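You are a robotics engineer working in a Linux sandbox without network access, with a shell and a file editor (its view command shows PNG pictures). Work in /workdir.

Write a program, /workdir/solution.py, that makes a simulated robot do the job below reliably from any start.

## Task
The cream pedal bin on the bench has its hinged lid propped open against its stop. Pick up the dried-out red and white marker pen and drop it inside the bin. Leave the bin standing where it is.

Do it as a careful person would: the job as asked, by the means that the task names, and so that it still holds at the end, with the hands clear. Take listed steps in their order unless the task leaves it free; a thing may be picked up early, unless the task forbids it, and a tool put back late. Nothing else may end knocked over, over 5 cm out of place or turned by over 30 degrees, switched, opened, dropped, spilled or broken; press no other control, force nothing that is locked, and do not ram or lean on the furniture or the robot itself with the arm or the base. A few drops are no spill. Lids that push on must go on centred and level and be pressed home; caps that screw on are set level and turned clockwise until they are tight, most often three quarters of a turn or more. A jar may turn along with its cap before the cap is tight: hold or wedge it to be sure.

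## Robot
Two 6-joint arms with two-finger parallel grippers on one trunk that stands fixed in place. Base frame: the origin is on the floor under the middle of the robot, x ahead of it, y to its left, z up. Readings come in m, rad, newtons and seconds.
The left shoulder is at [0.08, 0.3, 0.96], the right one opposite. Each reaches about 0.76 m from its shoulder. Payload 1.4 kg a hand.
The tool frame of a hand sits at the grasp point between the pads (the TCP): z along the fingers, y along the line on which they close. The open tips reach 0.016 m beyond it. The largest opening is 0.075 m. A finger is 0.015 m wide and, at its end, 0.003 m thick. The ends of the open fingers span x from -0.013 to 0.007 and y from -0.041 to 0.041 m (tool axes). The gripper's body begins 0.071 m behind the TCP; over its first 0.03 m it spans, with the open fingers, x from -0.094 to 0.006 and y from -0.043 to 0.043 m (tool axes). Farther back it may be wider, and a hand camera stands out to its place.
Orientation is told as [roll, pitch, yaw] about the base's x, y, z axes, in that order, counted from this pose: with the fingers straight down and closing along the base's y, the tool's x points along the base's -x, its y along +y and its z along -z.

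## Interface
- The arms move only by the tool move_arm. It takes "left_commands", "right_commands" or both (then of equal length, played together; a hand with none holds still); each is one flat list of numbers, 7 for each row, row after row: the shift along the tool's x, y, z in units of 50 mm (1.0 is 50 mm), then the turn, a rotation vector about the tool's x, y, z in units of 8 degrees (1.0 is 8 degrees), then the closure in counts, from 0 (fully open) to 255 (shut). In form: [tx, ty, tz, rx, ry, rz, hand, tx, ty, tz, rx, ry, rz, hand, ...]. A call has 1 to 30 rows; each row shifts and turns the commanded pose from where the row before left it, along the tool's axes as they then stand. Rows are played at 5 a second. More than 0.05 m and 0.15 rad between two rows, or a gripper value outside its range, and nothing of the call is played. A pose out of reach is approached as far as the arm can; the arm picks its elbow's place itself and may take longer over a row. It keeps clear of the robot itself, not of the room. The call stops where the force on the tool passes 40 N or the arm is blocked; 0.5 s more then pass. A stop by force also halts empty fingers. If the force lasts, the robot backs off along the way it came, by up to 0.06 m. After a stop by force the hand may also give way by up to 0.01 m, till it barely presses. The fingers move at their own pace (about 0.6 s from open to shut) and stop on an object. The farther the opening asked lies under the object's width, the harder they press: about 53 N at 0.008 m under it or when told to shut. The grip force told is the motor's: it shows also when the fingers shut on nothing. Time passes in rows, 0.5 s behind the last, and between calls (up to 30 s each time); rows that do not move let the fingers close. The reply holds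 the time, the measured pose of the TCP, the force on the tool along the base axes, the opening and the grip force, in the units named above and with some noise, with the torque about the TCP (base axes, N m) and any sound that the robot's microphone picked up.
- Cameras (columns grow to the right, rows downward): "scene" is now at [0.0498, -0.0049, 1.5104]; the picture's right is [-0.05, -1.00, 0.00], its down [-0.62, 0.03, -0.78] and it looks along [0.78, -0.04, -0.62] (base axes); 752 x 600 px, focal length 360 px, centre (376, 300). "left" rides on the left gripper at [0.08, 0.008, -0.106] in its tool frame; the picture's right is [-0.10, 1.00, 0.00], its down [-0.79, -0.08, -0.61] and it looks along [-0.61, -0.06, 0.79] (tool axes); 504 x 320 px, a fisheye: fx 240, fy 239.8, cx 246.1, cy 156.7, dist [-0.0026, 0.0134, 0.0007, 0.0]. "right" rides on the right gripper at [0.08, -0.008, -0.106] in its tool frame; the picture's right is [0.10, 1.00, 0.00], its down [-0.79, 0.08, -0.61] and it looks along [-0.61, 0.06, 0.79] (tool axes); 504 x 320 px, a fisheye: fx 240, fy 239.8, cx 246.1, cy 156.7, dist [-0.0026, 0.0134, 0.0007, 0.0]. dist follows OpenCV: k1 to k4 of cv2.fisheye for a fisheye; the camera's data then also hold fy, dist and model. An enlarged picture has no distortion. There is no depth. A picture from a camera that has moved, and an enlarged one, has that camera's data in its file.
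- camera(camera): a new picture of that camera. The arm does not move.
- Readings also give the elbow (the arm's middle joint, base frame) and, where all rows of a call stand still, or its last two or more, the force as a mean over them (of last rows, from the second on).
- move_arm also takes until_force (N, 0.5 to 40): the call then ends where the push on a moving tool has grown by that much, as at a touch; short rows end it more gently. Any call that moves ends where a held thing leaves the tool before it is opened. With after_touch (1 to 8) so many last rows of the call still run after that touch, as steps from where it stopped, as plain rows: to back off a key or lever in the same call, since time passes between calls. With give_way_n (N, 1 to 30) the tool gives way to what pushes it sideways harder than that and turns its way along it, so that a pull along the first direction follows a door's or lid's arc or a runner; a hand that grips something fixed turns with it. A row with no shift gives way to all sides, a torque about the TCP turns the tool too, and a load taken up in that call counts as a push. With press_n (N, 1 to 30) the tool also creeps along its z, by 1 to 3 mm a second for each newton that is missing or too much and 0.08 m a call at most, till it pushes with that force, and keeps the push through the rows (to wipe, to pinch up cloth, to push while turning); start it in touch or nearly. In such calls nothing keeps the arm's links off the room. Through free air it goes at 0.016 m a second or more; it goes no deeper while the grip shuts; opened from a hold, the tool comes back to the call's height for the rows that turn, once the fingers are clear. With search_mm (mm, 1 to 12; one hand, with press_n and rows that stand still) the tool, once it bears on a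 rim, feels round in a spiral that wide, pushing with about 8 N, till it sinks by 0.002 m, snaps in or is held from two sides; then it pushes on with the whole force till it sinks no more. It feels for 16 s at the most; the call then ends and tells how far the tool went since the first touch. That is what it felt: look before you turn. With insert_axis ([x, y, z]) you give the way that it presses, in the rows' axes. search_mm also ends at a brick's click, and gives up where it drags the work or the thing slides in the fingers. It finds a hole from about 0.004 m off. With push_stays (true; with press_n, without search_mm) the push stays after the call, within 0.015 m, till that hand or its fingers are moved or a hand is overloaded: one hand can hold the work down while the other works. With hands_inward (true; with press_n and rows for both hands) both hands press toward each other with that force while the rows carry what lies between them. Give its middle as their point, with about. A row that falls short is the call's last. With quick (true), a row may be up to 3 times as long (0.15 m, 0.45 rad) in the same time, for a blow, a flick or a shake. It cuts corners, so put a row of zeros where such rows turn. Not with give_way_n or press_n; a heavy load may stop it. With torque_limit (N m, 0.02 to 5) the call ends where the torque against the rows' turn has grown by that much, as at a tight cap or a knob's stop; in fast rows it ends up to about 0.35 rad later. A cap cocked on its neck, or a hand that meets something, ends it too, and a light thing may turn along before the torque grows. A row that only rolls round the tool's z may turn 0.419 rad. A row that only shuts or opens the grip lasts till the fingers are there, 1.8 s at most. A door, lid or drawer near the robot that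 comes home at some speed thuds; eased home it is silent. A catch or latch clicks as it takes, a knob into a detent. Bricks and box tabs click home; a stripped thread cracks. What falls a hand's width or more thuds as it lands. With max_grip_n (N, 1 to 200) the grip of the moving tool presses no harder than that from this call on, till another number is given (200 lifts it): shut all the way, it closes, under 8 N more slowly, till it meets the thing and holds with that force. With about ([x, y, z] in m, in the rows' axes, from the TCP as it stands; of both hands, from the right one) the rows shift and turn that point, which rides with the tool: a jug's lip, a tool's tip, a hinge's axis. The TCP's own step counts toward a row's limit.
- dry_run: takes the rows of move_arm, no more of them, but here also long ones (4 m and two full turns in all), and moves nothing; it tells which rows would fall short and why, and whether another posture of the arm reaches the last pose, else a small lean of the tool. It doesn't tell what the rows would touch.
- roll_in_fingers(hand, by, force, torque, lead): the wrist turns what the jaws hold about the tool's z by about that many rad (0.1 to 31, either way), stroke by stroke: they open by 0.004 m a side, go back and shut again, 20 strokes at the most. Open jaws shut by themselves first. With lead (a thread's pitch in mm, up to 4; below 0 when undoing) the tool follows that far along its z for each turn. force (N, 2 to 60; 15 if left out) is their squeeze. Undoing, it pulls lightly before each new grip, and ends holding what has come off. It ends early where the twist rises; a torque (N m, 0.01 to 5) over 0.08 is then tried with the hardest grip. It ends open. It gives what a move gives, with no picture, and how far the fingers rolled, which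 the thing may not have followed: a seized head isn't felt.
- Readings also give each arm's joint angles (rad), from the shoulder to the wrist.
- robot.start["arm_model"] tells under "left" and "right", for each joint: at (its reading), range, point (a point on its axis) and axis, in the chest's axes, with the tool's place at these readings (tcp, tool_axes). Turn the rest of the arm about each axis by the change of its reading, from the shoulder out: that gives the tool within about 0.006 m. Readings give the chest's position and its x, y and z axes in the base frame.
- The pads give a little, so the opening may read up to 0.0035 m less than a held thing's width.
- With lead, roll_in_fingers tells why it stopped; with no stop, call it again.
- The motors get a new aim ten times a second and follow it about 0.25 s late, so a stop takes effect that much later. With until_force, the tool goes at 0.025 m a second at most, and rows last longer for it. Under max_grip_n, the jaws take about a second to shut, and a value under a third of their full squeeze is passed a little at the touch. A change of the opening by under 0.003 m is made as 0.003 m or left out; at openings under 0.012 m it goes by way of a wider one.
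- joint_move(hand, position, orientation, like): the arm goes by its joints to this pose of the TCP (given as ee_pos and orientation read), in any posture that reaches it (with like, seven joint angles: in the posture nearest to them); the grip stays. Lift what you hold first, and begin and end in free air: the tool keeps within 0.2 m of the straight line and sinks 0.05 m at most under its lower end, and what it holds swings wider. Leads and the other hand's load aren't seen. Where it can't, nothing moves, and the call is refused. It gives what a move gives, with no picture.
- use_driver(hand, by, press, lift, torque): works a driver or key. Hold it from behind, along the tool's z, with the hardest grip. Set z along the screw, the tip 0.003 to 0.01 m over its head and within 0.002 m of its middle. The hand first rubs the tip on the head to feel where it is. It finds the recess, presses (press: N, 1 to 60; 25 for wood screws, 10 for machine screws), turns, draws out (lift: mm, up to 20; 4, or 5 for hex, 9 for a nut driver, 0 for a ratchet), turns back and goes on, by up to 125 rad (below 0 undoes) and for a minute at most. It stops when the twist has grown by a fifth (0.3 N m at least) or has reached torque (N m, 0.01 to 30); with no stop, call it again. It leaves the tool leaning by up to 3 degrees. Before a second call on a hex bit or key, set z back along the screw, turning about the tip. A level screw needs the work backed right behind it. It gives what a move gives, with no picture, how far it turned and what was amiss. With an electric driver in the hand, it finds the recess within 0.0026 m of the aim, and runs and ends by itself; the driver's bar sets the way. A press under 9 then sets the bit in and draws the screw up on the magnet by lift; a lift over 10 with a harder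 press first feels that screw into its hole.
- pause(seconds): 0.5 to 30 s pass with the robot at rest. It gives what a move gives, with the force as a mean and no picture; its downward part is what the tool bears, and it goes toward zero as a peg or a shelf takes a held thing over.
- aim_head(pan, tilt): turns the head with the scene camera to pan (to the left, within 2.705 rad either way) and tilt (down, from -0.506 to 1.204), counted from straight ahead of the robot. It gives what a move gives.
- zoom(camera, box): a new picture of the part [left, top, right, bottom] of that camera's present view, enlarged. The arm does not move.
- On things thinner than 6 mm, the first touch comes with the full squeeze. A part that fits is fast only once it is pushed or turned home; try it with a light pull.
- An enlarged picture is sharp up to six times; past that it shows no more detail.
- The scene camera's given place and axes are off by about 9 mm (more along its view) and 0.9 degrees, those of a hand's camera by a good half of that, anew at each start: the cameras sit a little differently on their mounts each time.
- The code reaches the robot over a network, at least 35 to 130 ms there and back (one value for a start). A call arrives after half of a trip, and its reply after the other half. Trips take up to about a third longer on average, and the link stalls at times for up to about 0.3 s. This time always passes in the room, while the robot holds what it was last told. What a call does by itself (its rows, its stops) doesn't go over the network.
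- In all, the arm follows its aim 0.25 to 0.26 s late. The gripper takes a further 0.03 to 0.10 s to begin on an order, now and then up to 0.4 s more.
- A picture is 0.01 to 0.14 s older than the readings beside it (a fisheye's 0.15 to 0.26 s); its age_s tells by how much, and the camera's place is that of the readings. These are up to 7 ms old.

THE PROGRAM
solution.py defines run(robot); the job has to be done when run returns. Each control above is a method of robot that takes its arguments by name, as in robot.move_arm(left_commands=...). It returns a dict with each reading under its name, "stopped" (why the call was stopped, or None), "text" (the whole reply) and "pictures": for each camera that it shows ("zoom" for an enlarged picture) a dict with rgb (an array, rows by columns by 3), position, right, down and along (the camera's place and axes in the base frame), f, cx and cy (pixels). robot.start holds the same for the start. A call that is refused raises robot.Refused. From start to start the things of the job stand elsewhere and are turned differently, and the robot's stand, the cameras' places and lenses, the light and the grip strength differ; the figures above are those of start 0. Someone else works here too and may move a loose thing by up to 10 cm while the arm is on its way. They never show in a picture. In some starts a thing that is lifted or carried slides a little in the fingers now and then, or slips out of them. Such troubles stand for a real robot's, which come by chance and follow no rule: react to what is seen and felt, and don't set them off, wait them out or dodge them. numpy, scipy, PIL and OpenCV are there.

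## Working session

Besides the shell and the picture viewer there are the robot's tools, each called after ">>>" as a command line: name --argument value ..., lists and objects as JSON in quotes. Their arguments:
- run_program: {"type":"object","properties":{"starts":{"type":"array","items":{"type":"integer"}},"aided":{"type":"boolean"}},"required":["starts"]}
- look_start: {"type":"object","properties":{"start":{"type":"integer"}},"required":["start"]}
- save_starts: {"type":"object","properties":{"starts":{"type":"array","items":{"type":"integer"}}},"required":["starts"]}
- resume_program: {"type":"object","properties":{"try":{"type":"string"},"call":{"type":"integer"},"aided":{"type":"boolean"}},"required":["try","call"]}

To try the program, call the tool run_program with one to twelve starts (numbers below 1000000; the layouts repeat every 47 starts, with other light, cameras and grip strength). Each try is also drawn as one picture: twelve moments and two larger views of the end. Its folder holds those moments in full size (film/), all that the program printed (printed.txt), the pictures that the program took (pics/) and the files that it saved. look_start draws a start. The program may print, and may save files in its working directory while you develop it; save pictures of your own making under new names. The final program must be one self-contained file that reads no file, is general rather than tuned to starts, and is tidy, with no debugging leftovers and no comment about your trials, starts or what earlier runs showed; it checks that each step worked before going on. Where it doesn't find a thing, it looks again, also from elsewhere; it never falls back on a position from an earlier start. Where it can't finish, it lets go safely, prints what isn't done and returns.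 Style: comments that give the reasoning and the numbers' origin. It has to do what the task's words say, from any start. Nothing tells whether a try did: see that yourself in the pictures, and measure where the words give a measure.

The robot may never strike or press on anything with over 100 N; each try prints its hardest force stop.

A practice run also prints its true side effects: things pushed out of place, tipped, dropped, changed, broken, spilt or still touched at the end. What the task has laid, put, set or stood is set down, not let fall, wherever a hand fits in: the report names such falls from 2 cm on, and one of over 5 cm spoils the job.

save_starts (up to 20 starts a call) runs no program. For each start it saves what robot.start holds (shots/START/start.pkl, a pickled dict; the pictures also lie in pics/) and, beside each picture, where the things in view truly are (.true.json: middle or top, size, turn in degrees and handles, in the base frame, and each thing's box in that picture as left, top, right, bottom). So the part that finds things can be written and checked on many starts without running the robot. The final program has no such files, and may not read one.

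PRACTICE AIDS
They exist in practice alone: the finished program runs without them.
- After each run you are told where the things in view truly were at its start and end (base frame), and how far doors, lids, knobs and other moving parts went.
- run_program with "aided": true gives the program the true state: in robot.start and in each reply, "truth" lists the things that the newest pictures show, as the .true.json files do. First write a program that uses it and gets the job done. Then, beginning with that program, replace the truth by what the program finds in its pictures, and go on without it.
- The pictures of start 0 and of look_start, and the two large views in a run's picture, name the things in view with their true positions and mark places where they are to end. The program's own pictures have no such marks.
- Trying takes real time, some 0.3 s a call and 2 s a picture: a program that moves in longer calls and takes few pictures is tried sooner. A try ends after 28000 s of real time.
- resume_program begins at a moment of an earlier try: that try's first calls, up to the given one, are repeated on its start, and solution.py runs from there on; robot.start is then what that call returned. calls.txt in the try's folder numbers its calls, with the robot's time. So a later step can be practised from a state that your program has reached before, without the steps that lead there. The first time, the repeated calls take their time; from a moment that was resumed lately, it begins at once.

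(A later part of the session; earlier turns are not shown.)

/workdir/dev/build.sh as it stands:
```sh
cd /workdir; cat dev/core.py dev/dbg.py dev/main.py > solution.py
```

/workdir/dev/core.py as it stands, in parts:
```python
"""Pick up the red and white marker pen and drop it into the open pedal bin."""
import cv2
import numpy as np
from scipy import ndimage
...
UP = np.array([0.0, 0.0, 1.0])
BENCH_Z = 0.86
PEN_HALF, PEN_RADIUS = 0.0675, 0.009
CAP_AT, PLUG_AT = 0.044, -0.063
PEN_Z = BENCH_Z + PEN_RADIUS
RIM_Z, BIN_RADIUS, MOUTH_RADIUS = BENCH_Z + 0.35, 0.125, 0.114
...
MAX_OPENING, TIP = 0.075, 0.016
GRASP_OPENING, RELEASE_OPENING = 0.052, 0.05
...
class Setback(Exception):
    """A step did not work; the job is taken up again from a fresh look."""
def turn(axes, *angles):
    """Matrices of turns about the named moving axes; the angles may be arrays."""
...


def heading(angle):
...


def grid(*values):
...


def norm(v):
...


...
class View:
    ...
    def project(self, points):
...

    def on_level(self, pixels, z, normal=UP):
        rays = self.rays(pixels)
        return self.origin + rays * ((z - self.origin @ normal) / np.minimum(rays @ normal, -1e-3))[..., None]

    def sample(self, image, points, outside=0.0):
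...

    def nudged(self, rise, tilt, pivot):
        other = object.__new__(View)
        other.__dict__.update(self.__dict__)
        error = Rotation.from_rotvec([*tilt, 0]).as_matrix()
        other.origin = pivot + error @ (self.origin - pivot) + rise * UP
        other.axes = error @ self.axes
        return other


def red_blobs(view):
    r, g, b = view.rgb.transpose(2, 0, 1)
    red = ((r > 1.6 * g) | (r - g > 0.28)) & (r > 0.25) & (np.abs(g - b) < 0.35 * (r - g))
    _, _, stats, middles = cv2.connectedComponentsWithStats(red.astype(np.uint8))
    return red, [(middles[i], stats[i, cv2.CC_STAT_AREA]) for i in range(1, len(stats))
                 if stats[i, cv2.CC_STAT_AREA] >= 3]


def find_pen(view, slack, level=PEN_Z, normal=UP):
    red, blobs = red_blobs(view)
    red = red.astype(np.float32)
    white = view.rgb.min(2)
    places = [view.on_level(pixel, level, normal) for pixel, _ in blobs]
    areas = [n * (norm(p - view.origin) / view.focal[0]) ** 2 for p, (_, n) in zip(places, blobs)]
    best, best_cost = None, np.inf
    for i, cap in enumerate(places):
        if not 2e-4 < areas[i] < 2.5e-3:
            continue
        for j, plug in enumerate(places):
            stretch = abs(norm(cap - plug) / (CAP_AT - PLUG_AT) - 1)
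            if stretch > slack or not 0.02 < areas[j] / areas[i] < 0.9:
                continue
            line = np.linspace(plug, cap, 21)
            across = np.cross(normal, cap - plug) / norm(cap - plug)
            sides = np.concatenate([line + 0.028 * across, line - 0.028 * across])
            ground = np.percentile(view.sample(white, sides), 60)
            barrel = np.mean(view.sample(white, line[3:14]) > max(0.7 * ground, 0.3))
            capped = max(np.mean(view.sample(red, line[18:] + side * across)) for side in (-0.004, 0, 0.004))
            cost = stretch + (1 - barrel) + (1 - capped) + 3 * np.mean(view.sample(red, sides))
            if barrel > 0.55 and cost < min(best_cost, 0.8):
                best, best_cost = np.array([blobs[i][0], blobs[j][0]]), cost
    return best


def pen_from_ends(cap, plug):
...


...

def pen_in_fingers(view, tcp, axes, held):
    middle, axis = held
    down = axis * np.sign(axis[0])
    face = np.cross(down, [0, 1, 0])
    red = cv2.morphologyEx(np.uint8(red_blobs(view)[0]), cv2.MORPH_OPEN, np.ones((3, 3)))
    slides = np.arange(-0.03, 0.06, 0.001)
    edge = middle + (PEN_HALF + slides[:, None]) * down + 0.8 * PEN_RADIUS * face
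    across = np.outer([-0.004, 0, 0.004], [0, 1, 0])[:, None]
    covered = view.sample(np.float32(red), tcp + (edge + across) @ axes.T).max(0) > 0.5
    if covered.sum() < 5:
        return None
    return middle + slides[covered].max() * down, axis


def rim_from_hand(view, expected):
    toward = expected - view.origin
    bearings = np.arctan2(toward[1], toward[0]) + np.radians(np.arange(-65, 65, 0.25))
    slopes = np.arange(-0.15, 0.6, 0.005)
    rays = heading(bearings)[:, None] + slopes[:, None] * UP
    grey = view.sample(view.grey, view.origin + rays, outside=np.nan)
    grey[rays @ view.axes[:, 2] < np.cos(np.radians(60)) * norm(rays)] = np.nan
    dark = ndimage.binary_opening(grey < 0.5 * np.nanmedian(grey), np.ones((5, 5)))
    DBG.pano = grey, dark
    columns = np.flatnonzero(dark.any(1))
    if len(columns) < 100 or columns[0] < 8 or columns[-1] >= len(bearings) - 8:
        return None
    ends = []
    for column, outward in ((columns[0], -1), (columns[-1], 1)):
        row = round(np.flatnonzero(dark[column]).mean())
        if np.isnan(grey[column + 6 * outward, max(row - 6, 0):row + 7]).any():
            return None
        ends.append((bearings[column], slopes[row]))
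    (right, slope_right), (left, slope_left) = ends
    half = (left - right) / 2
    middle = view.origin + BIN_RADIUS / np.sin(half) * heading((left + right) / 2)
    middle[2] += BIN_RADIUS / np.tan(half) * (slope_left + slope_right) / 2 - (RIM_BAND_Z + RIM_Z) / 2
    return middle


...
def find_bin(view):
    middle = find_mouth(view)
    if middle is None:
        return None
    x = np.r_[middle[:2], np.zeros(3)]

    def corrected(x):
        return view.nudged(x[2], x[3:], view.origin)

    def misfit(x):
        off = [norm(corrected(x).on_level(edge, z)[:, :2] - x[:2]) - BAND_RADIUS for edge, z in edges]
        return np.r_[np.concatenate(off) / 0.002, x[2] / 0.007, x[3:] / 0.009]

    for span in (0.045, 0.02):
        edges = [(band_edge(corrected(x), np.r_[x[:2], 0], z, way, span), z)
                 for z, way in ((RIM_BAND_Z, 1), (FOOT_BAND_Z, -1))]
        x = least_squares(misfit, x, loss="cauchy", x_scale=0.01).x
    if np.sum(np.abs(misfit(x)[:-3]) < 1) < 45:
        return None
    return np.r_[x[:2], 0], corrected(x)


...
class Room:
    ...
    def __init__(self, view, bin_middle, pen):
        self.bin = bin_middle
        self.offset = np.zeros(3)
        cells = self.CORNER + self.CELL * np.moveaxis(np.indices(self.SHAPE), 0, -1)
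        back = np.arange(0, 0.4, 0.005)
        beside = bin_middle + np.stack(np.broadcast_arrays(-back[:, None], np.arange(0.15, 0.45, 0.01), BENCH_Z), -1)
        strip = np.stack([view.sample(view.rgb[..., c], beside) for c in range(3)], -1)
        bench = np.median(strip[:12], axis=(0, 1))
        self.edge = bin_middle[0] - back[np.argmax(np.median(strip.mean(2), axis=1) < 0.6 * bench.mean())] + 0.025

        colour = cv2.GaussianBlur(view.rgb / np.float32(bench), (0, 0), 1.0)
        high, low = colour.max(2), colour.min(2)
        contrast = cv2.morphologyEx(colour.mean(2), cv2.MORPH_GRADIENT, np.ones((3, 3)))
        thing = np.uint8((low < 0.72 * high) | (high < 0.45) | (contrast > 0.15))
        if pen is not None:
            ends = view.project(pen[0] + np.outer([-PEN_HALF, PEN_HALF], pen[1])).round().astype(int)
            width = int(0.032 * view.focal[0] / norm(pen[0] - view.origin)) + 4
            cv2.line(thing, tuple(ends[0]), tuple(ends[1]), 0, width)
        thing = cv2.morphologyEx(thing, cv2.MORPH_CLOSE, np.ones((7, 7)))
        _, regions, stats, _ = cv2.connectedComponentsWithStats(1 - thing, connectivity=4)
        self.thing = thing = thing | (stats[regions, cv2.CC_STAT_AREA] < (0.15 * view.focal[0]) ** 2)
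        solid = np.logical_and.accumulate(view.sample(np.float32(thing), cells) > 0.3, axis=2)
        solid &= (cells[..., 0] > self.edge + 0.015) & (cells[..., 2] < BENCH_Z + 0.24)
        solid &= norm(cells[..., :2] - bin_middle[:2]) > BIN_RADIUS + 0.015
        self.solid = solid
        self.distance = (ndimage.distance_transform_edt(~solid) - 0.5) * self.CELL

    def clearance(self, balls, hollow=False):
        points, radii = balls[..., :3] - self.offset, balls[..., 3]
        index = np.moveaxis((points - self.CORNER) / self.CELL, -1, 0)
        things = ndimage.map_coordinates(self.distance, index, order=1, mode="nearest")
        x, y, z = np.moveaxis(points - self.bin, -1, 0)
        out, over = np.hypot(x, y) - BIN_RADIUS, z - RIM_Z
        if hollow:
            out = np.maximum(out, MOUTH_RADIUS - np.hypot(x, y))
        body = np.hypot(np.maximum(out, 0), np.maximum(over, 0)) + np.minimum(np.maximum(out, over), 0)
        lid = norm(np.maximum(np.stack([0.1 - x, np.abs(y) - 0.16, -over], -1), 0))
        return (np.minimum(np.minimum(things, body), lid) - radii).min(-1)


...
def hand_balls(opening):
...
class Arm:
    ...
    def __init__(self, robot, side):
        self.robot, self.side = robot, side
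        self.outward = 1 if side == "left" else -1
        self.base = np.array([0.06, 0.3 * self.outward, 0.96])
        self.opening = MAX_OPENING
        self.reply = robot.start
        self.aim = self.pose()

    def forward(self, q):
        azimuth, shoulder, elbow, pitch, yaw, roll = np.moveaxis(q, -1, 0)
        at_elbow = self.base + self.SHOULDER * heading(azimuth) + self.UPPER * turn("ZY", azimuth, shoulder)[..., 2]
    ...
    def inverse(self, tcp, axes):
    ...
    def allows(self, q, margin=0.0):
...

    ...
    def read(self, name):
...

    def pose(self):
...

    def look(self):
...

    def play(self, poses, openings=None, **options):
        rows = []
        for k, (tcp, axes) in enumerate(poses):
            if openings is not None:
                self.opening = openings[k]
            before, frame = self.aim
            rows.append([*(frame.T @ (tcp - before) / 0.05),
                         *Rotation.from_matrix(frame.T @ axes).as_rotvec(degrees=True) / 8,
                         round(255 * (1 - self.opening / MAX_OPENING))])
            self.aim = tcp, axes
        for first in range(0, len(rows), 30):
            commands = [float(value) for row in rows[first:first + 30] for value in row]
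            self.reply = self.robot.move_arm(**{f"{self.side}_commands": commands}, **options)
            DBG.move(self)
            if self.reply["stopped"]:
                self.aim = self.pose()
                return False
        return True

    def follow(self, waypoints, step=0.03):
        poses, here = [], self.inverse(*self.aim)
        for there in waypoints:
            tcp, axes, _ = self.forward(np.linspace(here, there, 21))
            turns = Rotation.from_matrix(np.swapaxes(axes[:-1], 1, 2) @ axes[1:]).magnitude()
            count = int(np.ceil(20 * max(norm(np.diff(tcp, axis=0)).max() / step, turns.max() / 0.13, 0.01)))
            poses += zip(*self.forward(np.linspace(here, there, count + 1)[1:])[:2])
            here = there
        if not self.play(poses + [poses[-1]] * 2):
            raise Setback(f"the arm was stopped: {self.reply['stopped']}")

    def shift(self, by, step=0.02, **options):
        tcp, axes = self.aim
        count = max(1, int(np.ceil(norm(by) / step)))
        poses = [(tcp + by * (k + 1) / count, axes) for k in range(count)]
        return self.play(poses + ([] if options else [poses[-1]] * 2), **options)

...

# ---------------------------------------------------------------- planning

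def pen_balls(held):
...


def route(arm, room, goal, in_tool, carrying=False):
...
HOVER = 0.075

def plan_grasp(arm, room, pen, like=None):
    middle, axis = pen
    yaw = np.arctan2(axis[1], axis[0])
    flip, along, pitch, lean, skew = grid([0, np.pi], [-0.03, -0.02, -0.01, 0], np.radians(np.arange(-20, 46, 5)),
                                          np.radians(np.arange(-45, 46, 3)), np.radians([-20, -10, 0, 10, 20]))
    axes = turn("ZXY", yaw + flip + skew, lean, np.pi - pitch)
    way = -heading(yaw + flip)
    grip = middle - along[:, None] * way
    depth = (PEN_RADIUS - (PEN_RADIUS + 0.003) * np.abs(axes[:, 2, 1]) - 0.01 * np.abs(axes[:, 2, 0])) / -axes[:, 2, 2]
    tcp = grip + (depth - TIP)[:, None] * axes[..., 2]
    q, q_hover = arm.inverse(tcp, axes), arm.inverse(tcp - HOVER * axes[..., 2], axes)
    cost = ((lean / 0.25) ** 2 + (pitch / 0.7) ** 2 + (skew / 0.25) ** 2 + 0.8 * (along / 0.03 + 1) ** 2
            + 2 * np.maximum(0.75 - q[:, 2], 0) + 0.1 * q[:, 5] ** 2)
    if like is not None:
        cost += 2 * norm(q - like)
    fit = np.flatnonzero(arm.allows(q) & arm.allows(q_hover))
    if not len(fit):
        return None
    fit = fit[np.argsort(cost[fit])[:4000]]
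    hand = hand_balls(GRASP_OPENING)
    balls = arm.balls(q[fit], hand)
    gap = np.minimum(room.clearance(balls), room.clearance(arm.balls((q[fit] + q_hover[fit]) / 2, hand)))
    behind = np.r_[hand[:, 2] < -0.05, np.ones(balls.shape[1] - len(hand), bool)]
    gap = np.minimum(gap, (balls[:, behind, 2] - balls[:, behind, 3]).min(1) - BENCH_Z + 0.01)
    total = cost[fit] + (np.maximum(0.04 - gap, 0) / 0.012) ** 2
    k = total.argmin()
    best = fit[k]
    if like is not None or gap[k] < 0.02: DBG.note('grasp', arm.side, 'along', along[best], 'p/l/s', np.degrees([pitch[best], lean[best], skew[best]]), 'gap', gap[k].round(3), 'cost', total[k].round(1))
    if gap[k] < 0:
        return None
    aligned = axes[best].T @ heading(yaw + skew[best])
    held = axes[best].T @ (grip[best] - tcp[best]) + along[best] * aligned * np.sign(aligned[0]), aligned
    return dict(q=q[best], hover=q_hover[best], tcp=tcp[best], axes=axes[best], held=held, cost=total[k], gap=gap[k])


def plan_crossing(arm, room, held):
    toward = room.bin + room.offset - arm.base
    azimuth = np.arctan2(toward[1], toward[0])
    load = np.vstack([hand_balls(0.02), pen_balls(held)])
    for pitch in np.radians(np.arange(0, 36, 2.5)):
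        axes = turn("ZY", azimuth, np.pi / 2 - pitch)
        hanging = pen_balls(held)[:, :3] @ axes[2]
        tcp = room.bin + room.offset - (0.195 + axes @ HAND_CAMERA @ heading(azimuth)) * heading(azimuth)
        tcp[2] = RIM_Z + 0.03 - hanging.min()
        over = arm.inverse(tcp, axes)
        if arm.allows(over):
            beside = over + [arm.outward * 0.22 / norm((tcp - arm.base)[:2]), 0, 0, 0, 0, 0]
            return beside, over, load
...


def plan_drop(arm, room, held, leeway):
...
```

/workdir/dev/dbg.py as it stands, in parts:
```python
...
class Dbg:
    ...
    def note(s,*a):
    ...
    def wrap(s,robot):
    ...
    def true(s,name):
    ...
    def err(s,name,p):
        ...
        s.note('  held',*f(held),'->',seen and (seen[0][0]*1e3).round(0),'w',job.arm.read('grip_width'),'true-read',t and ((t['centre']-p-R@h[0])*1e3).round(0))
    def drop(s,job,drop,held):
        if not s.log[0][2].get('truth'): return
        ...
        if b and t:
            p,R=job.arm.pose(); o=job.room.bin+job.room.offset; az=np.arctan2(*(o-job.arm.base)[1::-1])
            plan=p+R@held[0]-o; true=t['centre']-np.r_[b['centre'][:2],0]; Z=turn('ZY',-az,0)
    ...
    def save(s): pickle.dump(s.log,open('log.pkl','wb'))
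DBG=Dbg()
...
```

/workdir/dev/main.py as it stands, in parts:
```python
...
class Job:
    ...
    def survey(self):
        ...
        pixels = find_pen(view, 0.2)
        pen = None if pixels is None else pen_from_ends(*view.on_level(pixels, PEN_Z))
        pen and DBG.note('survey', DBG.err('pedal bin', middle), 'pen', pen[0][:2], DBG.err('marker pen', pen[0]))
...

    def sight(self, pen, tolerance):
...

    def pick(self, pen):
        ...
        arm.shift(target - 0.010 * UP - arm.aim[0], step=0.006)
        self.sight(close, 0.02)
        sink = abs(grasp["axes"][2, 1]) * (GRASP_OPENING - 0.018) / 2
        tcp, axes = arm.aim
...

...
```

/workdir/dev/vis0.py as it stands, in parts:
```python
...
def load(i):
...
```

View /workdir/dev/o.png

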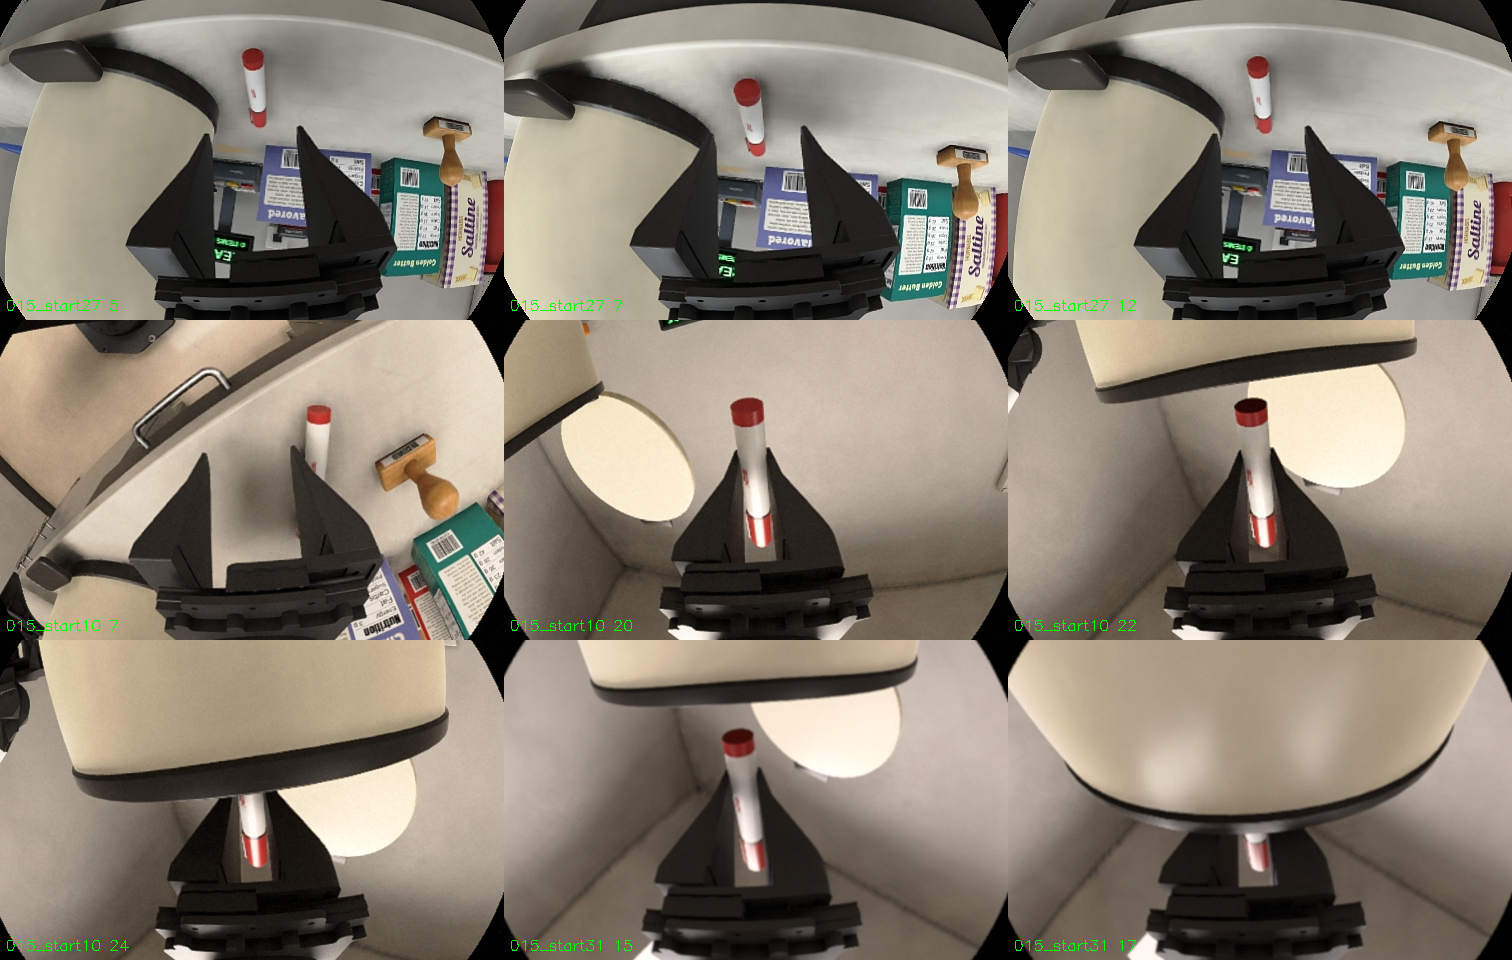

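```bash
cd /workdir && python - <<'EOF'
s=open('/workdir/dev/core.py').read()
a=s.index('def find_pen('); b=s.index('def pen_in_fingers')
s=s[:a]+'''def red_ends(view, ends):
    axis = (ends[0] - ends[1]) / norm(ends[0] - ends[1])
    sights = ends - view.origin
    away = (sights @ axis) / norm(sights) * [1, -1]
    sideways = np.sqrt(1 - away ** 2)
    areas = PEN_RADIUS * (2 * RED_LENGTHS * sideways + np.pi * PEN_RADIUS * np.maximum(-away, 0))
    reaches = PEN_HALF - RED_LENGTHS / 2 + np.pi / 4 * PEN_RADIUS * np.maximum(away, 0) / sideways
    return axis, reaches, areas * (view.focal[0] / norm(sights)) ** 2


def find_pen(view, slack):
    red, blobs = red_blobs(view)
    red = red.astype(np.float32)
    white = view.rgb.min(2)
    places = [view.on_level(pixel, PEN_Z) for pixel, _ in blobs]
    best, best_cost = None, 1.0
    for i, j in itertools.permutations(range(len(blobs)), 2):
        cap, plug = places[i], places[j]
        if not 0.06 < norm(cap - plug) < 0.18:
            continue
        axis, reaches, areas = red_ends(view, np.array([cap, plug]))
        stretch = abs(norm(cap - plug) / reaches.sum() - 1)
        odd = np.abs(np.log([blobs[i][1], blobs[j][1]] / areas)) / np.log([2.5, 6])
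        if stretch > slack or odd.max() > 1:
            continue
        line = np.linspace(plug, cap, 21)
        across = np.cross(UP, axis)
        sides = np.concatenate([line + 0.028 * across, line - 0.028 * across])
        ground = np.percentile(view.sample(white, sides), 60)
        barrel = np.mean(view.sample(white, line[4:13]) > max(0.7 * ground, 0.3))
        cost = stretch + 0.4 * odd.sum() + (1 - barrel) + 3 * np.mean(view.sample(red, sides))
        if barrel > 0.55 and cost < best_cost:
            best, best_cost = np.array([blobs[i][0], blobs[j][0]]), cost
    DBG.cost = best_cost
    return best


def pen_pose(view, pixels):
    ends = view.on_level(pixels, PEN_Z)
    axis, reaches, _ = red_ends(view, ends)
    return ends.mean(0) - axis * (reaches[0] - reaches[1]) / 2, axis


def pen_from_hand(view, tcp):
    pixels = find_pen(view, slack=0.35)
    if pixels is None:
        return None

    def misfit(x):
        corrected = view.nudged(x[0], x[1:], tcp)
        ends = corrected.on_level(pixels, PEN_Z)
        too_long = norm(ends[0] - ends[1]) - red_ends(corrected, ends)[1].sum()
        return np.r_[too_long / 0.002, x[0] / 0.006, x[1:] / 0.05]

    x = least_squares(misfit, np.zeros(3), x_scale=0.01).x
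    return pen_pose(view.nudged(x[0], x[1:], tcp), pixels)


'''+s[b:]
s=s.replace("CAP_AT, PLUG_AT = 0.044, -0.063\n","RED_LENGTHS = np.array([0.047, 0.009])\n")
s=s.replace('import cv2\n','import itertools\n\nimport cv2\n',1)
s=s.replace('''    def on_level(self, pixels, z, normal=UP):
        rays = self.rays(pixels)
        return self.origin + rays * ((z - self.origin @ normal) / np.minimum(rays @ normal, -1e-3))[..., None]
''','''    def on_level(self, pixels, z):
        rays = self.rays(pixels)
        return self.origin + rays * ((z - self.origin[2]) / np.minimum(rays[..., 2:], -1e-3))
''')
s=s.replace('''    DBG.pano = grey, dark
    columns = np.flatnonzero(dark.any(1))
''','''    regions, count = ndimage.label(dark)
    if not count:
        return None
    dark = regions == 1 + np.argmax([box[0].stop - box[0].start for box in ndimage.find_objects(regions)])
    columns = np.flatnonzero(dark.any(1))
''')
open('/workdir/dev/core.py','w').write(s)
s=open('/workdir/dev/main.py').read()
s=s.replace("pen_from_ends(*view.on_level(pixels, PEN_Z))","pen_pose(view, pixels)").replace("        self.sight(close, 0.02)\n","")
open('/workdir/dev/main.py','w').write(s)
EOF
cat > dev/t7.py <<'EOF'
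# offline: pen finder on all logged hand pictures taken with open fingers, and on the saved scene pictures
import pickle,glob,json,sys
exec(open('dev/core.py').read()+open('dev/dbg.py').read())
E=[]
for f in sorted(glob.glob('runs/*/log.pkl')):
    if f.split('/')[1]<(sys.argv[1] if len(sys.argv)>1 else '006'): continue
    last=None; out=[]
    for i,(n,k,r) in enumerate(pickle.load(open(f,'rb'))):
        if 'left_ee_pos' in r: last=r
        if n=='camera' and k['camera']=='left' and last['left_grip_width']>0.04 and last['left_ee_pos'][2]<1.05:
            t=[x for x in r.get('truth',[]) if x['name']=='marker pen']
            p=pen_from_hand(View(r['pictures']['left']),np.array(last['left_ee_pos']))
            if p is None: out.append(f'{i}:None'); continue
            if t:
                ax=heading(np.radians(t[0]['yaw'])); d=p[0]-t[0]['centre']
                out.append(f"{i}:({d@ax*1e3:.0f},{d@np.cross(UP,ax)*1e3:.0f},{np.degrees(np.arctan2(np.cross(ax,p[1])[2],ax@p[1])):.0f}|{DBG.cost:.2f})")
    print(f.split('/')[1],*out)
for i in range(36):
    s=pickle.load(open(f'shots/{i}/start.pkl','rb')); t={x['name']:x for x in json.load(open(f'shots/{i}/pics/000_scene.true.json'))['things']}
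    b,v=find_bin(View(s['pictures']['scene'])); px=find_pen(v,0.2)
    if px is None: print(i,'no pen'); continue
    p=pen_pose(v,px); m=t['marker pen']; ends=v.on_level(px,PEN_Z)
    E.append(np.r_[(b-t['pedal bin']['centre'])[:2]*1e3,(p[0]-m['centre'])[:2]*1e3,(np.degrees(np.arctan2(p[1][1],p[1][0]))-m['yaw']+180)%360-180,(norm(ends[0]-ends[1])-red_ends(v,ends)[1].sum())*1e3,DBG.cost])
E=np.array(E); print(E.mean(0),E.std(0),np.abs(E).max(0),sep='\n')
EOF
python dev/t7.py
```

```text
006_start31 5:(2,2,-2|0.20) 7:(4,1,-2|0.20)
006_start4 5:(-7,-7,-3|0.09) 7:(-7,-7,-3|0.08) 10:(-7,-8,-1|0.22)
007_start31 5:(2,2,-2|0.21) 7:(3,1,-2|0.20)
007_start4 5:(-7,-9,-1|0.22) 7:(-5,-24,-4|0.36)
008_start0 5:(8,-3,-1|0.15) 7:(5,-6,-0|0.19)
008_start31 5:(3,2,-2|0.22) 7:(2,1,-5|0.23)
008_start4 5:(-7,-9,-1|0.23) 7:(-4,-11,-3|0.09)
009_start0 5:(8,-2,-1|0.17) 7:(9,-2,-1|0.24) 9:(12,-4,-1|0.71)
009_start4 5:(-7,-7,-3|0.08) 7:(-7,-7,-3|0.07) 9:(-6,-5,-3|0.10)
010_start1 5:(-2,5,1|0.38) 7:(5,3,0|0.11) 12:(2,4,-0|0.08) 14:(5,2,-0|0.23) 16:(10,1,-0|0.34)
010_start142 5:(2,9,1|0.32) 7:(4,7,1|0.31) 9:(6,5,2|0.35)
010_start189 5:(3,-1,1|0.12) 7:None 12:(4,-0,1|0.11) 14:(8,-2,1|0.11) 16:(8,-3,1|0.13)
010_start48 5:(-7,6,1|0.40) 7:(-3,6,3|0.24) 12:(-4,4,1|0.23) 14:(2,4,2|0.22) 16:(4,3,1|0.29)
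010_start95 5:(-2,6,1|0.19) 7:(-1,5,1|0.30) 9:(2,3,2|0.34)
015_start10 5:(5,-4,3|0.18) 7:None 12:(4,-0,3|0.19) 14:(1,1,3|0.25) 16:(-2,4,3|0.32)
015_start27 5:(-1,7,-1|0.36) 7:(-1,9,-1|0.46) 12:(-1,6,-1|0.38) 16:(-1,7,-1|0.38) 20:(-1,7,-1|0.40) 24:(-1,7,-1|0.39) 28:(-1,7,-1|0.39)
015_start31 5:(0,-3,-4|0.22) 7:(-1,-3,-3|0.18) 9:(-3,-4,-3|0.21)
015_start35 5:(1,12,2|0.09) 7:(3,11,2|0.20) 9:(5,10,1|0.31)
[-2.1323  1.1662  2.9503  1.7364 -0.2318 -0.0768  0.1634]
[8.7284 6.7787 9.3741 6.8405 0.6399 0.822  0.0605]
[25.6399 17.5791 25.913  17.6524  1.776   1.9923  0.3456]
```

```bash
cd /workdir && python - <<'EOF'
s=open('/workdir/dev/core.py').read()

s=s.replace('''    return np.r_[x[:2], 0], corrected(x)
''','''    return np.r_[x[:2], 0], x[2:]
''')
s=s.replace('''    def nudged(self, rise, tilt, pivot):
        other = object.__new__(View)
        other.__dict__.update(self.__dict__)
        error = Rotation.from_rotvec([*tilt, 0]).as_matrix()
        other.origin = pivot + error @ (self.origin - pivot) + rise * UP
        other.axes = error @ self.axes
        return other
''','''    def nudged(self, error, pivot=None):
        pivot = self.origin if pivot is None else pivot
        tilt = Rotation.from_rotvec([*error[1:], 0]).as_matrix()
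        other = copy.copy(self)
        other.origin = pivot + tilt @ (self.origin - pivot) + error[0] * UP
        other.axes = tilt @ self.axes
        return other
''')
s=s.replace("view.nudged(x[0], x[1:], tcp)","view.nudged(x, tcp)")
s=s.replace('''    def corrected(x):
        return view.nudged(x[2], x[3:], view.origin)

''','').replace("corrected(x)","view.nudged(x[2:])")
s=s.replace("import itertools\n","import copy\nimport itertools\n")

s=s.replace('''            cv2.line(thing, tuple(ends[0]), tuple(ends[1]), 0, width)
''','''            own = cv2.line(np.zeros_like(thing), tuple(ends[0]), tuple(ends[1]), 1, width) > 0
            thing[own & (reddish(colour) | (low > 0.72 * high))] = 0
''')
s=s.replace('''def red_blobs(view):
    r, g, b = view.rgb.transpose(2, 0, 1)
    red = ((r > 1.6 * g) | (r - g > 0.28)) & (r > 0.25) & (np.abs(g - b) < 0.35 * (r - g))
''','''def reddish(rgb):
    r, g, b = rgb.transpose(2, 0, 1)
    return np.abs(g - b) < 0.35 * (r - g)


def red_blobs(view):
    r, g, _ = view.rgb.transpose(2, 0, 1)
    red = reddish(view.rgb) & ((r > 1.6 * g) | (r - g > 0.28)) & (r > 0.25)
''')

a=s.index('def plan_grasp('); b=s.index('def plan_crossing(')
s=s[:a]+'''def plan_grasp(arm, room, pen, tried, like=None):
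    middle, axis = pen
    yaw = np.arctan2(axis[1], axis[0])
    flip, along, pitch, lean, skew = grid([0, np.pi], [-0.045, -0.03, -0.015, 0], np.radians(np.arange(-50, 41, 5)),
                                          np.radians(np.arange(-36, 37, 3)), np.radians(np.arange(-40, 41, 10)))
    axes = turn("ZXY", yaw + flip + skew, lean, np.pi - pitch)
    grip = middle + along[:, None] * heading(yaw + flip)
    depth = (PEN_RADIUS - (PEN_RADIUS + 0.003) * np.abs(axes[:, 2, 1]) - 0.01 * np.abs(axes[:, 2, 0])) / -axes[:, 2, 2]
    tcp = grip + (depth - TIP)[:, None] * axes[..., 2]
    q, q_hover = arm.inverse(tcp, axes), arm.inverse(tcp - HOVER * axes[..., 2], axes)
    cost = ((lean / 0.25) ** 2 + (pitch / 0.6) ** 2 + (skew / 0.25) ** 2 + (along / 0.03 + 1) ** 2 + (along < -0.04)
            + 2 * np.maximum(0.75 - q[:, 2], 0) + 0.1 * q[:, 5] ** 2)
    for before in tried:
        cost += 3 * np.maximum(1 - norm(q - before) / 0.4, 0)
    if like is not None:
        cost += 2 * norm(q - like)
    fit = np.flatnonzero(arm.allows(q) & arm.allows(q_hover))
    if not len(fit):
        return None
    fit = fit[np.argsort(cost[fit])[:8000]]
    hand = hand_balls(GRASP_OPENING)
    balls = arm.balls(q[fit], hand)
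    gap = np.minimum(room.clearance(balls), room.clearance(arm.balls((q[fit] + q_hover[fit]) / 2, hand)))
    behind = np.r_[hand[:, 2] < -0.05, np.ones(balls.shape[1] - len(hand), bool)]
    gap = np.minimum(gap, (balls[:, behind, 2] - balls[:, behind, 3]).min(1) - BENCH_Z + 0.01)
    total = cost[fit] + (np.maximum(0.04 - gap, 0) / 0.012) ** 2 + 1000 * (gap < 0)
    k = total.argmin()
    best = fit[k]
    if like is not None or gap[k] < 0.02: DBG.note('grasp', arm.side, 'along', along[best], 'p/l/s', np.degrees([pitch[best], lean[best], skew[best]]), 'gap', gap[k].round(3), 'cost', total[k].round(1))
    if gap[k] < 0:
        return None
    aligned = axes[best].T @ heading(yaw + skew[best])
    held = axes[best].T @ (grip[best] - tcp[best]) + along[best] * aligned * np.sign(aligned[0]), aligned
    return dict(q=q[best], hover=q_hover[best], tcp=tcp[best], axes=axes[best], held=held, cost=total[k], gap=gap[k], how=(along[best], *np.degrees([pitch[best], lean[best], skew[best]])))


'''+s[b:]

s=s.replace('''        self.reply = robot.start
        self.aim = self.pose()
''','''        self.reply = robot.start
        self.aim = self.pose()
        self.adrift = False
''')
s=s.replace('''                self.aim = self.pose()
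                return False
        return True
''','''                self.aim, self.adrift = self.pose(), True
                raise Setback(f"the arm was stopped ({self.reply['stopped']})")
''')
s=s.replace('''        if not self.play(poses + [poses[-1]] * 2):
            raise Setback(f"the arm was stopped: {self.reply['stopped']}")
''','''        self.play(poses + [poses[-1]] * 2)
''')
a=s.index('    def shift(self'); b=s.index('# ---------------------------------------------------------------- planning')
s=s[:a]+'''    def shift(self, by, step=0.02):
        tcp, axes = self.aim
        count = max(1, int(np.ceil(norm(by) / step)))
        self.play([(tcp + by * min(k / count, 1), axes) for k in range(1, count + 3)])

    def let_go(self):
        self.opening = RELEASE_OPENING
        self.play([self.aim] * 6)

    def realign(self):
        if self.adrift:
            tcp, axes = self.aim
            orientation = Rotation.from_matrix(axes * [-1, 1, -1]).as_euler("xyz")
            self.reply = self.robot.joint_move(hand=self.side, position=tcp.tolist(), orientation=orientation.tolist(),
                                               like=self.read("joint angles").tolist())
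            DBG.note('realign', (self.pose()[0] - tcp) * 1e3, self.reply['stopped'])
            self.adrift = False

    def holds_pen(self):
        return self.opening == 0 and 0.011 < self.read("grip_width") < 0.024


'''+s[b:]
s=s.replace("def play(self, poses, openings=None, **options):","def play(self, poses, openings=None):").replace(""": commands}, **options)""",""": commands})""")
open('/workdir/dev/core.py','w').write(s)
EOF
cat > dev/main.py <<'EOF'


# ---------------------------------------------------------------- the job

PARKED = np.array([0.8, 0.2, 1.5, 1.15, 0.0, 0.0])
ATTEMPTS = 8


class Job:
    def __init__(self, robot):
        self.robot = robot
        self.left, self.right = Arm(robot, "left"), Arm(robot, "right")
        self.arm = self.left
        self.untouched = {self.left, self.right}
        self.scene = self.room = self.grasp = self.way_out = None
        self.tried = []
        self.over_bin = self.landed = False

    def scene_view(self):
        return View(self.robot.camera(camera="scene")["pictures"]["scene"])

    def park(self, arm):
        parked = PARKED * [arm.outward, 1, 1, 1, 1, 1]
        if arm in self.untouched:
            self.untouched.remove(arm)
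            arm.shift(0.09 * UP)
        if self.room is None:
            arm.follow([parked])
        elif norm(arm.inverse(*arm.aim) - parked) > 0.01:
            arm.follow(route(arm, self.room, parked, hand_balls(arm.opening)))
        arm.realign()

    def withdraw(self):
        arm = self.arm
        if arm.opening < RELEASE_OPENING and not arm.holds_pen():
            arm.let_go()
        self.back_out()
        if arm.holds_pen():
            load = np.vstack([hand_balls(0.02), pen_balls(self.grasp["held"])])
            arm.follow(route(arm, self.room, self.grasp["hover"], load, carrying=True))
            self.way_out = self.grasp["hover"]
            arm.shift(self.grasp["tcp"] - 0.005 * UP - arm.aim[0], step=0.006)
            arm.let_go()
            self.over_bin = False
            self.back_out()
        self.park(arm)

    def back_out(self):
        goal, self.way_out = self.way_out, None
        if goal is not None:
            self.arm.follow([goal], step=0.015)

    def locate_bin(self):
        pan, tilt = self.robot.start["head pan, tilt"]
        for glance in (None, 0.0, 0.4, -0.4):
            if glance is not None:
                self.park(self.right)
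                self.robot.aim_head(pan=pan + glance, tilt=tilt)
            view = self.scene_view()
            found = find_bin(view)
            if found is not None:
                return view, *found
        raise Setback("the bin was not found")

    def survey(self):
        view, middle, error = self.locate_bin()
        self.scene = view.nudged(error)
        pen = pen_from_scene(self.scene)
        for side in (0.25, -0.25):
            if pen is None:
                size = np.array(view.grey.shape[::-1])
                corner = np.clip(view.project(middle + [0, side, BENCH_Z]) - size / 5, 0, size * 3 / 5)
                box = np.r_[corner, corner + size * 2 / 5].round().astype(int).tolist()
                pen = pen_from_scene(View(self.robot.zoom(camera="scene", box=box)["pictures"]["zoom"]).nudged(error))
        pen and DBG.note('survey', DBG.err('pedal bin', middle), 'pen', pen[0][:2], DBG.err('marker pen', pen[0]))
        self.room = Room(self.scene, middle, pen)
        return pen

    def search(self):
        for arm in (self.left, self.right):
            if arm in self.untouched:
                self.park(arm)
                pen = self.survey()
                if pen is not None:
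                    return pen
            self.arm = arm
            for aside, facing in ((0.3, 0.0), (0.4, -0.7), (0.45, 0.5)):
                tcp = np.array([self.room.edge, self.room.bin[1] + aside * arm.outward, BENCH_Z + 0.17])
                lookout = arm.inverse(tcp, turn("ZY", facing * arm.outward, np.pi - 0.3))
                DBG.note('lookout', lookout, arm.allows(lookout))
                if arm.allows(lookout):
                    arm.opening = MAX_OPENING
                    arm.follow(route(arm, self.room, lookout, hand_balls(MAX_OPENING)))
                    pen = pen_from_hand(arm.look(), arm.pose()[0])
                    if pen is not None:
                        self.room = Room(self.scene, self.room.bin, pen)
                        return pen
            self.park(arm)
        return None

    def sight(self, pen, tolerance):
        seen = pen_from_hand(self.arm.look(), self.arm.pose()[0])
        if seen is None or norm(seen[0] - pen[0]) > tolerance or seen[1] @ pen[1] < 0.96:
            DBG.note('  sight', len(DBG.log) - 1, seen and seen[0][:2], 'moved', DBG.err('marker pen', pen[0]))
            raise Setback("the pen is no longer where it was seen")
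        return seen

    def feel_for_bench(self, expected):
        arm = self.arm
        for n in range(4):
            before = arm.pose()[0][2]
            arm.shift(-0.005 * UP)
            if before - arm.pose()[0][2] < 0.002:
                break
        DBG.note('  bench', n, ((arm.pose()[0][2] - expected) * 1e3).round(1), 'pressed', ((arm.pose()[0] - arm.aim[0]) * 1e3).round(0), 'F', arm.read('contact_force')[2])
        if arm.pose()[0][2] > expected + 0.014:
            raise Setback("a fingertip came down on something")

    def pick(self, pen):
        room = self.room
        arm = self.left if pen[0][1] > room.bin[1] else self.right
        if arm is not self.arm:
            self.park(self.arm)
            self.park(arm)
            self.arm = arm
        grasp = plan_grasp(arm, room, pen, self.tried)
        arm.opening = GRASP_OPENING
        arm.follow(route(arm, room, grasp["hover"], hand_balls(MAX_OPENING)))
        self.tried.append(grasp["q"])
        seen = self.sight(pen, 0.04)
        room.offset = (seen[0] - pen[0]) * [1, 1, 0]
        self.grasp = grasp = plan_grasp(arm, room, seen, self.tried[:-1], like=grasp["q"])
        self.way_out = grasp["hover"]
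        arm.follow([grasp["hover"], arm.inverse(grasp["tcp"] - 0.035 * grasp["axes"][:, 2], grasp["axes"])], step=0.015)
        grasp["tcp"] = grasp["tcp"] + self.sight(seen, 0.015)[0] - seen[0]
        sink = abs(grasp["axes"][2, 1]) * (GRASP_OPENING / 2 - PEN_RADIUS)
        arm.shift(grasp["tcp"] + (sink - 0.005) * UP - arm.aim[0], step=0.008)
        self.feel_for_bench(grasp["tcp"][2] + sink)
        tcp, axes = arm.aim
        arm.play([(tcp - sink * min(k / 4, 1) * UP, axes) for k in range(1, 9)],
                 openings=[0.043, 0.035, 0.026, 0.018, 0, 0, 0, 0])
        self.check_grip()
        self.back_out()
        self.check_grip()

    def check_grip(self):
        if not self.arm.holds_pen():
            raise Setback("the pen is not in the fingers")

    def deliver(self):
        arm, room, held = self.arm, self.room, self.grasp["held"]
        beside, over, load = plan_crossing(arm, room, held)
        arm.follow(route(arm, room, beside, load, carrying=True))
        self.check_grip()
        seen = pen_in_fingers(arm.look(), *arm.pose(), held)
        DBG.held(self, held, seen)
        held = seen or held
        found = find_bin(self.scene_view())
        DBG.note('  bin again', found and ((found[0] - room.bin) * 1e3).round(0)[:2])
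        if found is not None and norm(found[0] - room.bin) > 0.02:
            room.bin = found[0]
        beside, over, load = plan_crossing(arm, room, held)
        self.over_bin = True
        arm.follow([beside, over], step=0.02)
        view = arm.look()
        held = pen_in_fingers(view, *arm.pose(), held) or held
        rim = rim_from_hand(view, room.bin + room.offset)
        DBG.note('  rim', None if rim is None else ((rim - room.bin - room.offset) * 1e3).round(0))
        measured = rim is not None and norm(rim - room.bin - room.offset) < 0.06
        drop = plan_drop(arm, room.shifted(rim - room.bin) if measured else room, held, 0.02 if measured else 0.03)
        self.way_out = over
        arm.follow([drop["q"]], step=0.01)
        self.check_grip()
        DBG.drop(self, drop, held, rim if measured else room.bin + room.offset)
        arm.let_go()
        self.landed = "thud" in str(arm.reply.get("heard"))

    def run(self):
        for attempt in range(ATTEMPTS + 1):
            try:
                self.withdraw()
                pen = self.survey()
                if pen is None and not self.landed:
                    pen = self.search()
                if pen is None:
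                    return self.over_bin
                self.over_bin = self.landed = False
                if attempt < ATTEMPTS:
                    self.pick(pen)
                    self.deliver()
            except (Setback, self.robot.Refused) as why:
                print(f"Starting afresh: {why}.")
        return False


def run(robot):
    robot = DBG.wrap(robot)
    try:
        print("The pen is in the bin." if Job(robot).run() else "Not done: the pen is not in the bin.")
    finally:
        DBG.save()
EOF
python - <<'EOF'
s=open('/workdir/dev/core.py').read()
s=s.replace('''def pen_from_hand(view, tcp):''','''def pen_from_scene(view):
    pixels = find_pen(view, slack=0.2)
    return None if pixels is None else pen_pose(view, pixels)


def pen_from_hand(view, tcp):''')
s=s.replace('''    def clearance(self, balls, hollow=False):''','''    def shifted(self, offset):
        other = copy.copy(self)
        other.offset = offset
        return other

    def clearance(self, balls, hollow=False):''')
s=s.replace('''    if not len(fit):
        return None
    fit = fit[np.argsort''','''    if not len(fit):
        raise Setback("the pen is out of reach")
    fit = fit[np.argsort''').replace('''    if gap[k] < 0:
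        return None
''','''    if gap[k] < 0:
        raise Setback("there is no room for the hand at the pen")
''')
open('/workdir/dev/core.py','w').write(s)
s=open('/workdir/dev/dbg.py').read()
s=s.replace("def drop(s,job,drop,held):","def drop(s,job,drop,held,o):").replace(" o=job.room.bin+job.room.offset;","")
open('/workdir/dev/dbg.py','w').write(s)
s=open('/workdir/dev/t7.py').read()
s=s.replace("b,v=find_bin(View(s['pictures']['scene']));","v=View(s['pictures']['scene']); b,e=find_bin(v); v=v.nudged(e);")
open('/workdir/dev/t7.py','w').write(s)
EOF
sh dev/build.sh; python -c "exec(open('solution.py').read())"; python dev/t7.py 015 | tail -3
```

```text
[-2.1323  1.1662  2.9503  1.7364 -0.2318 -0.0768  0.1634]
[8.7284 6.7787 9.3741 6.8405 0.6399 0.822  0.0605]
[25.6399 17.5791 25.913  17.6524  1.776   1.9923  0.3456]
```

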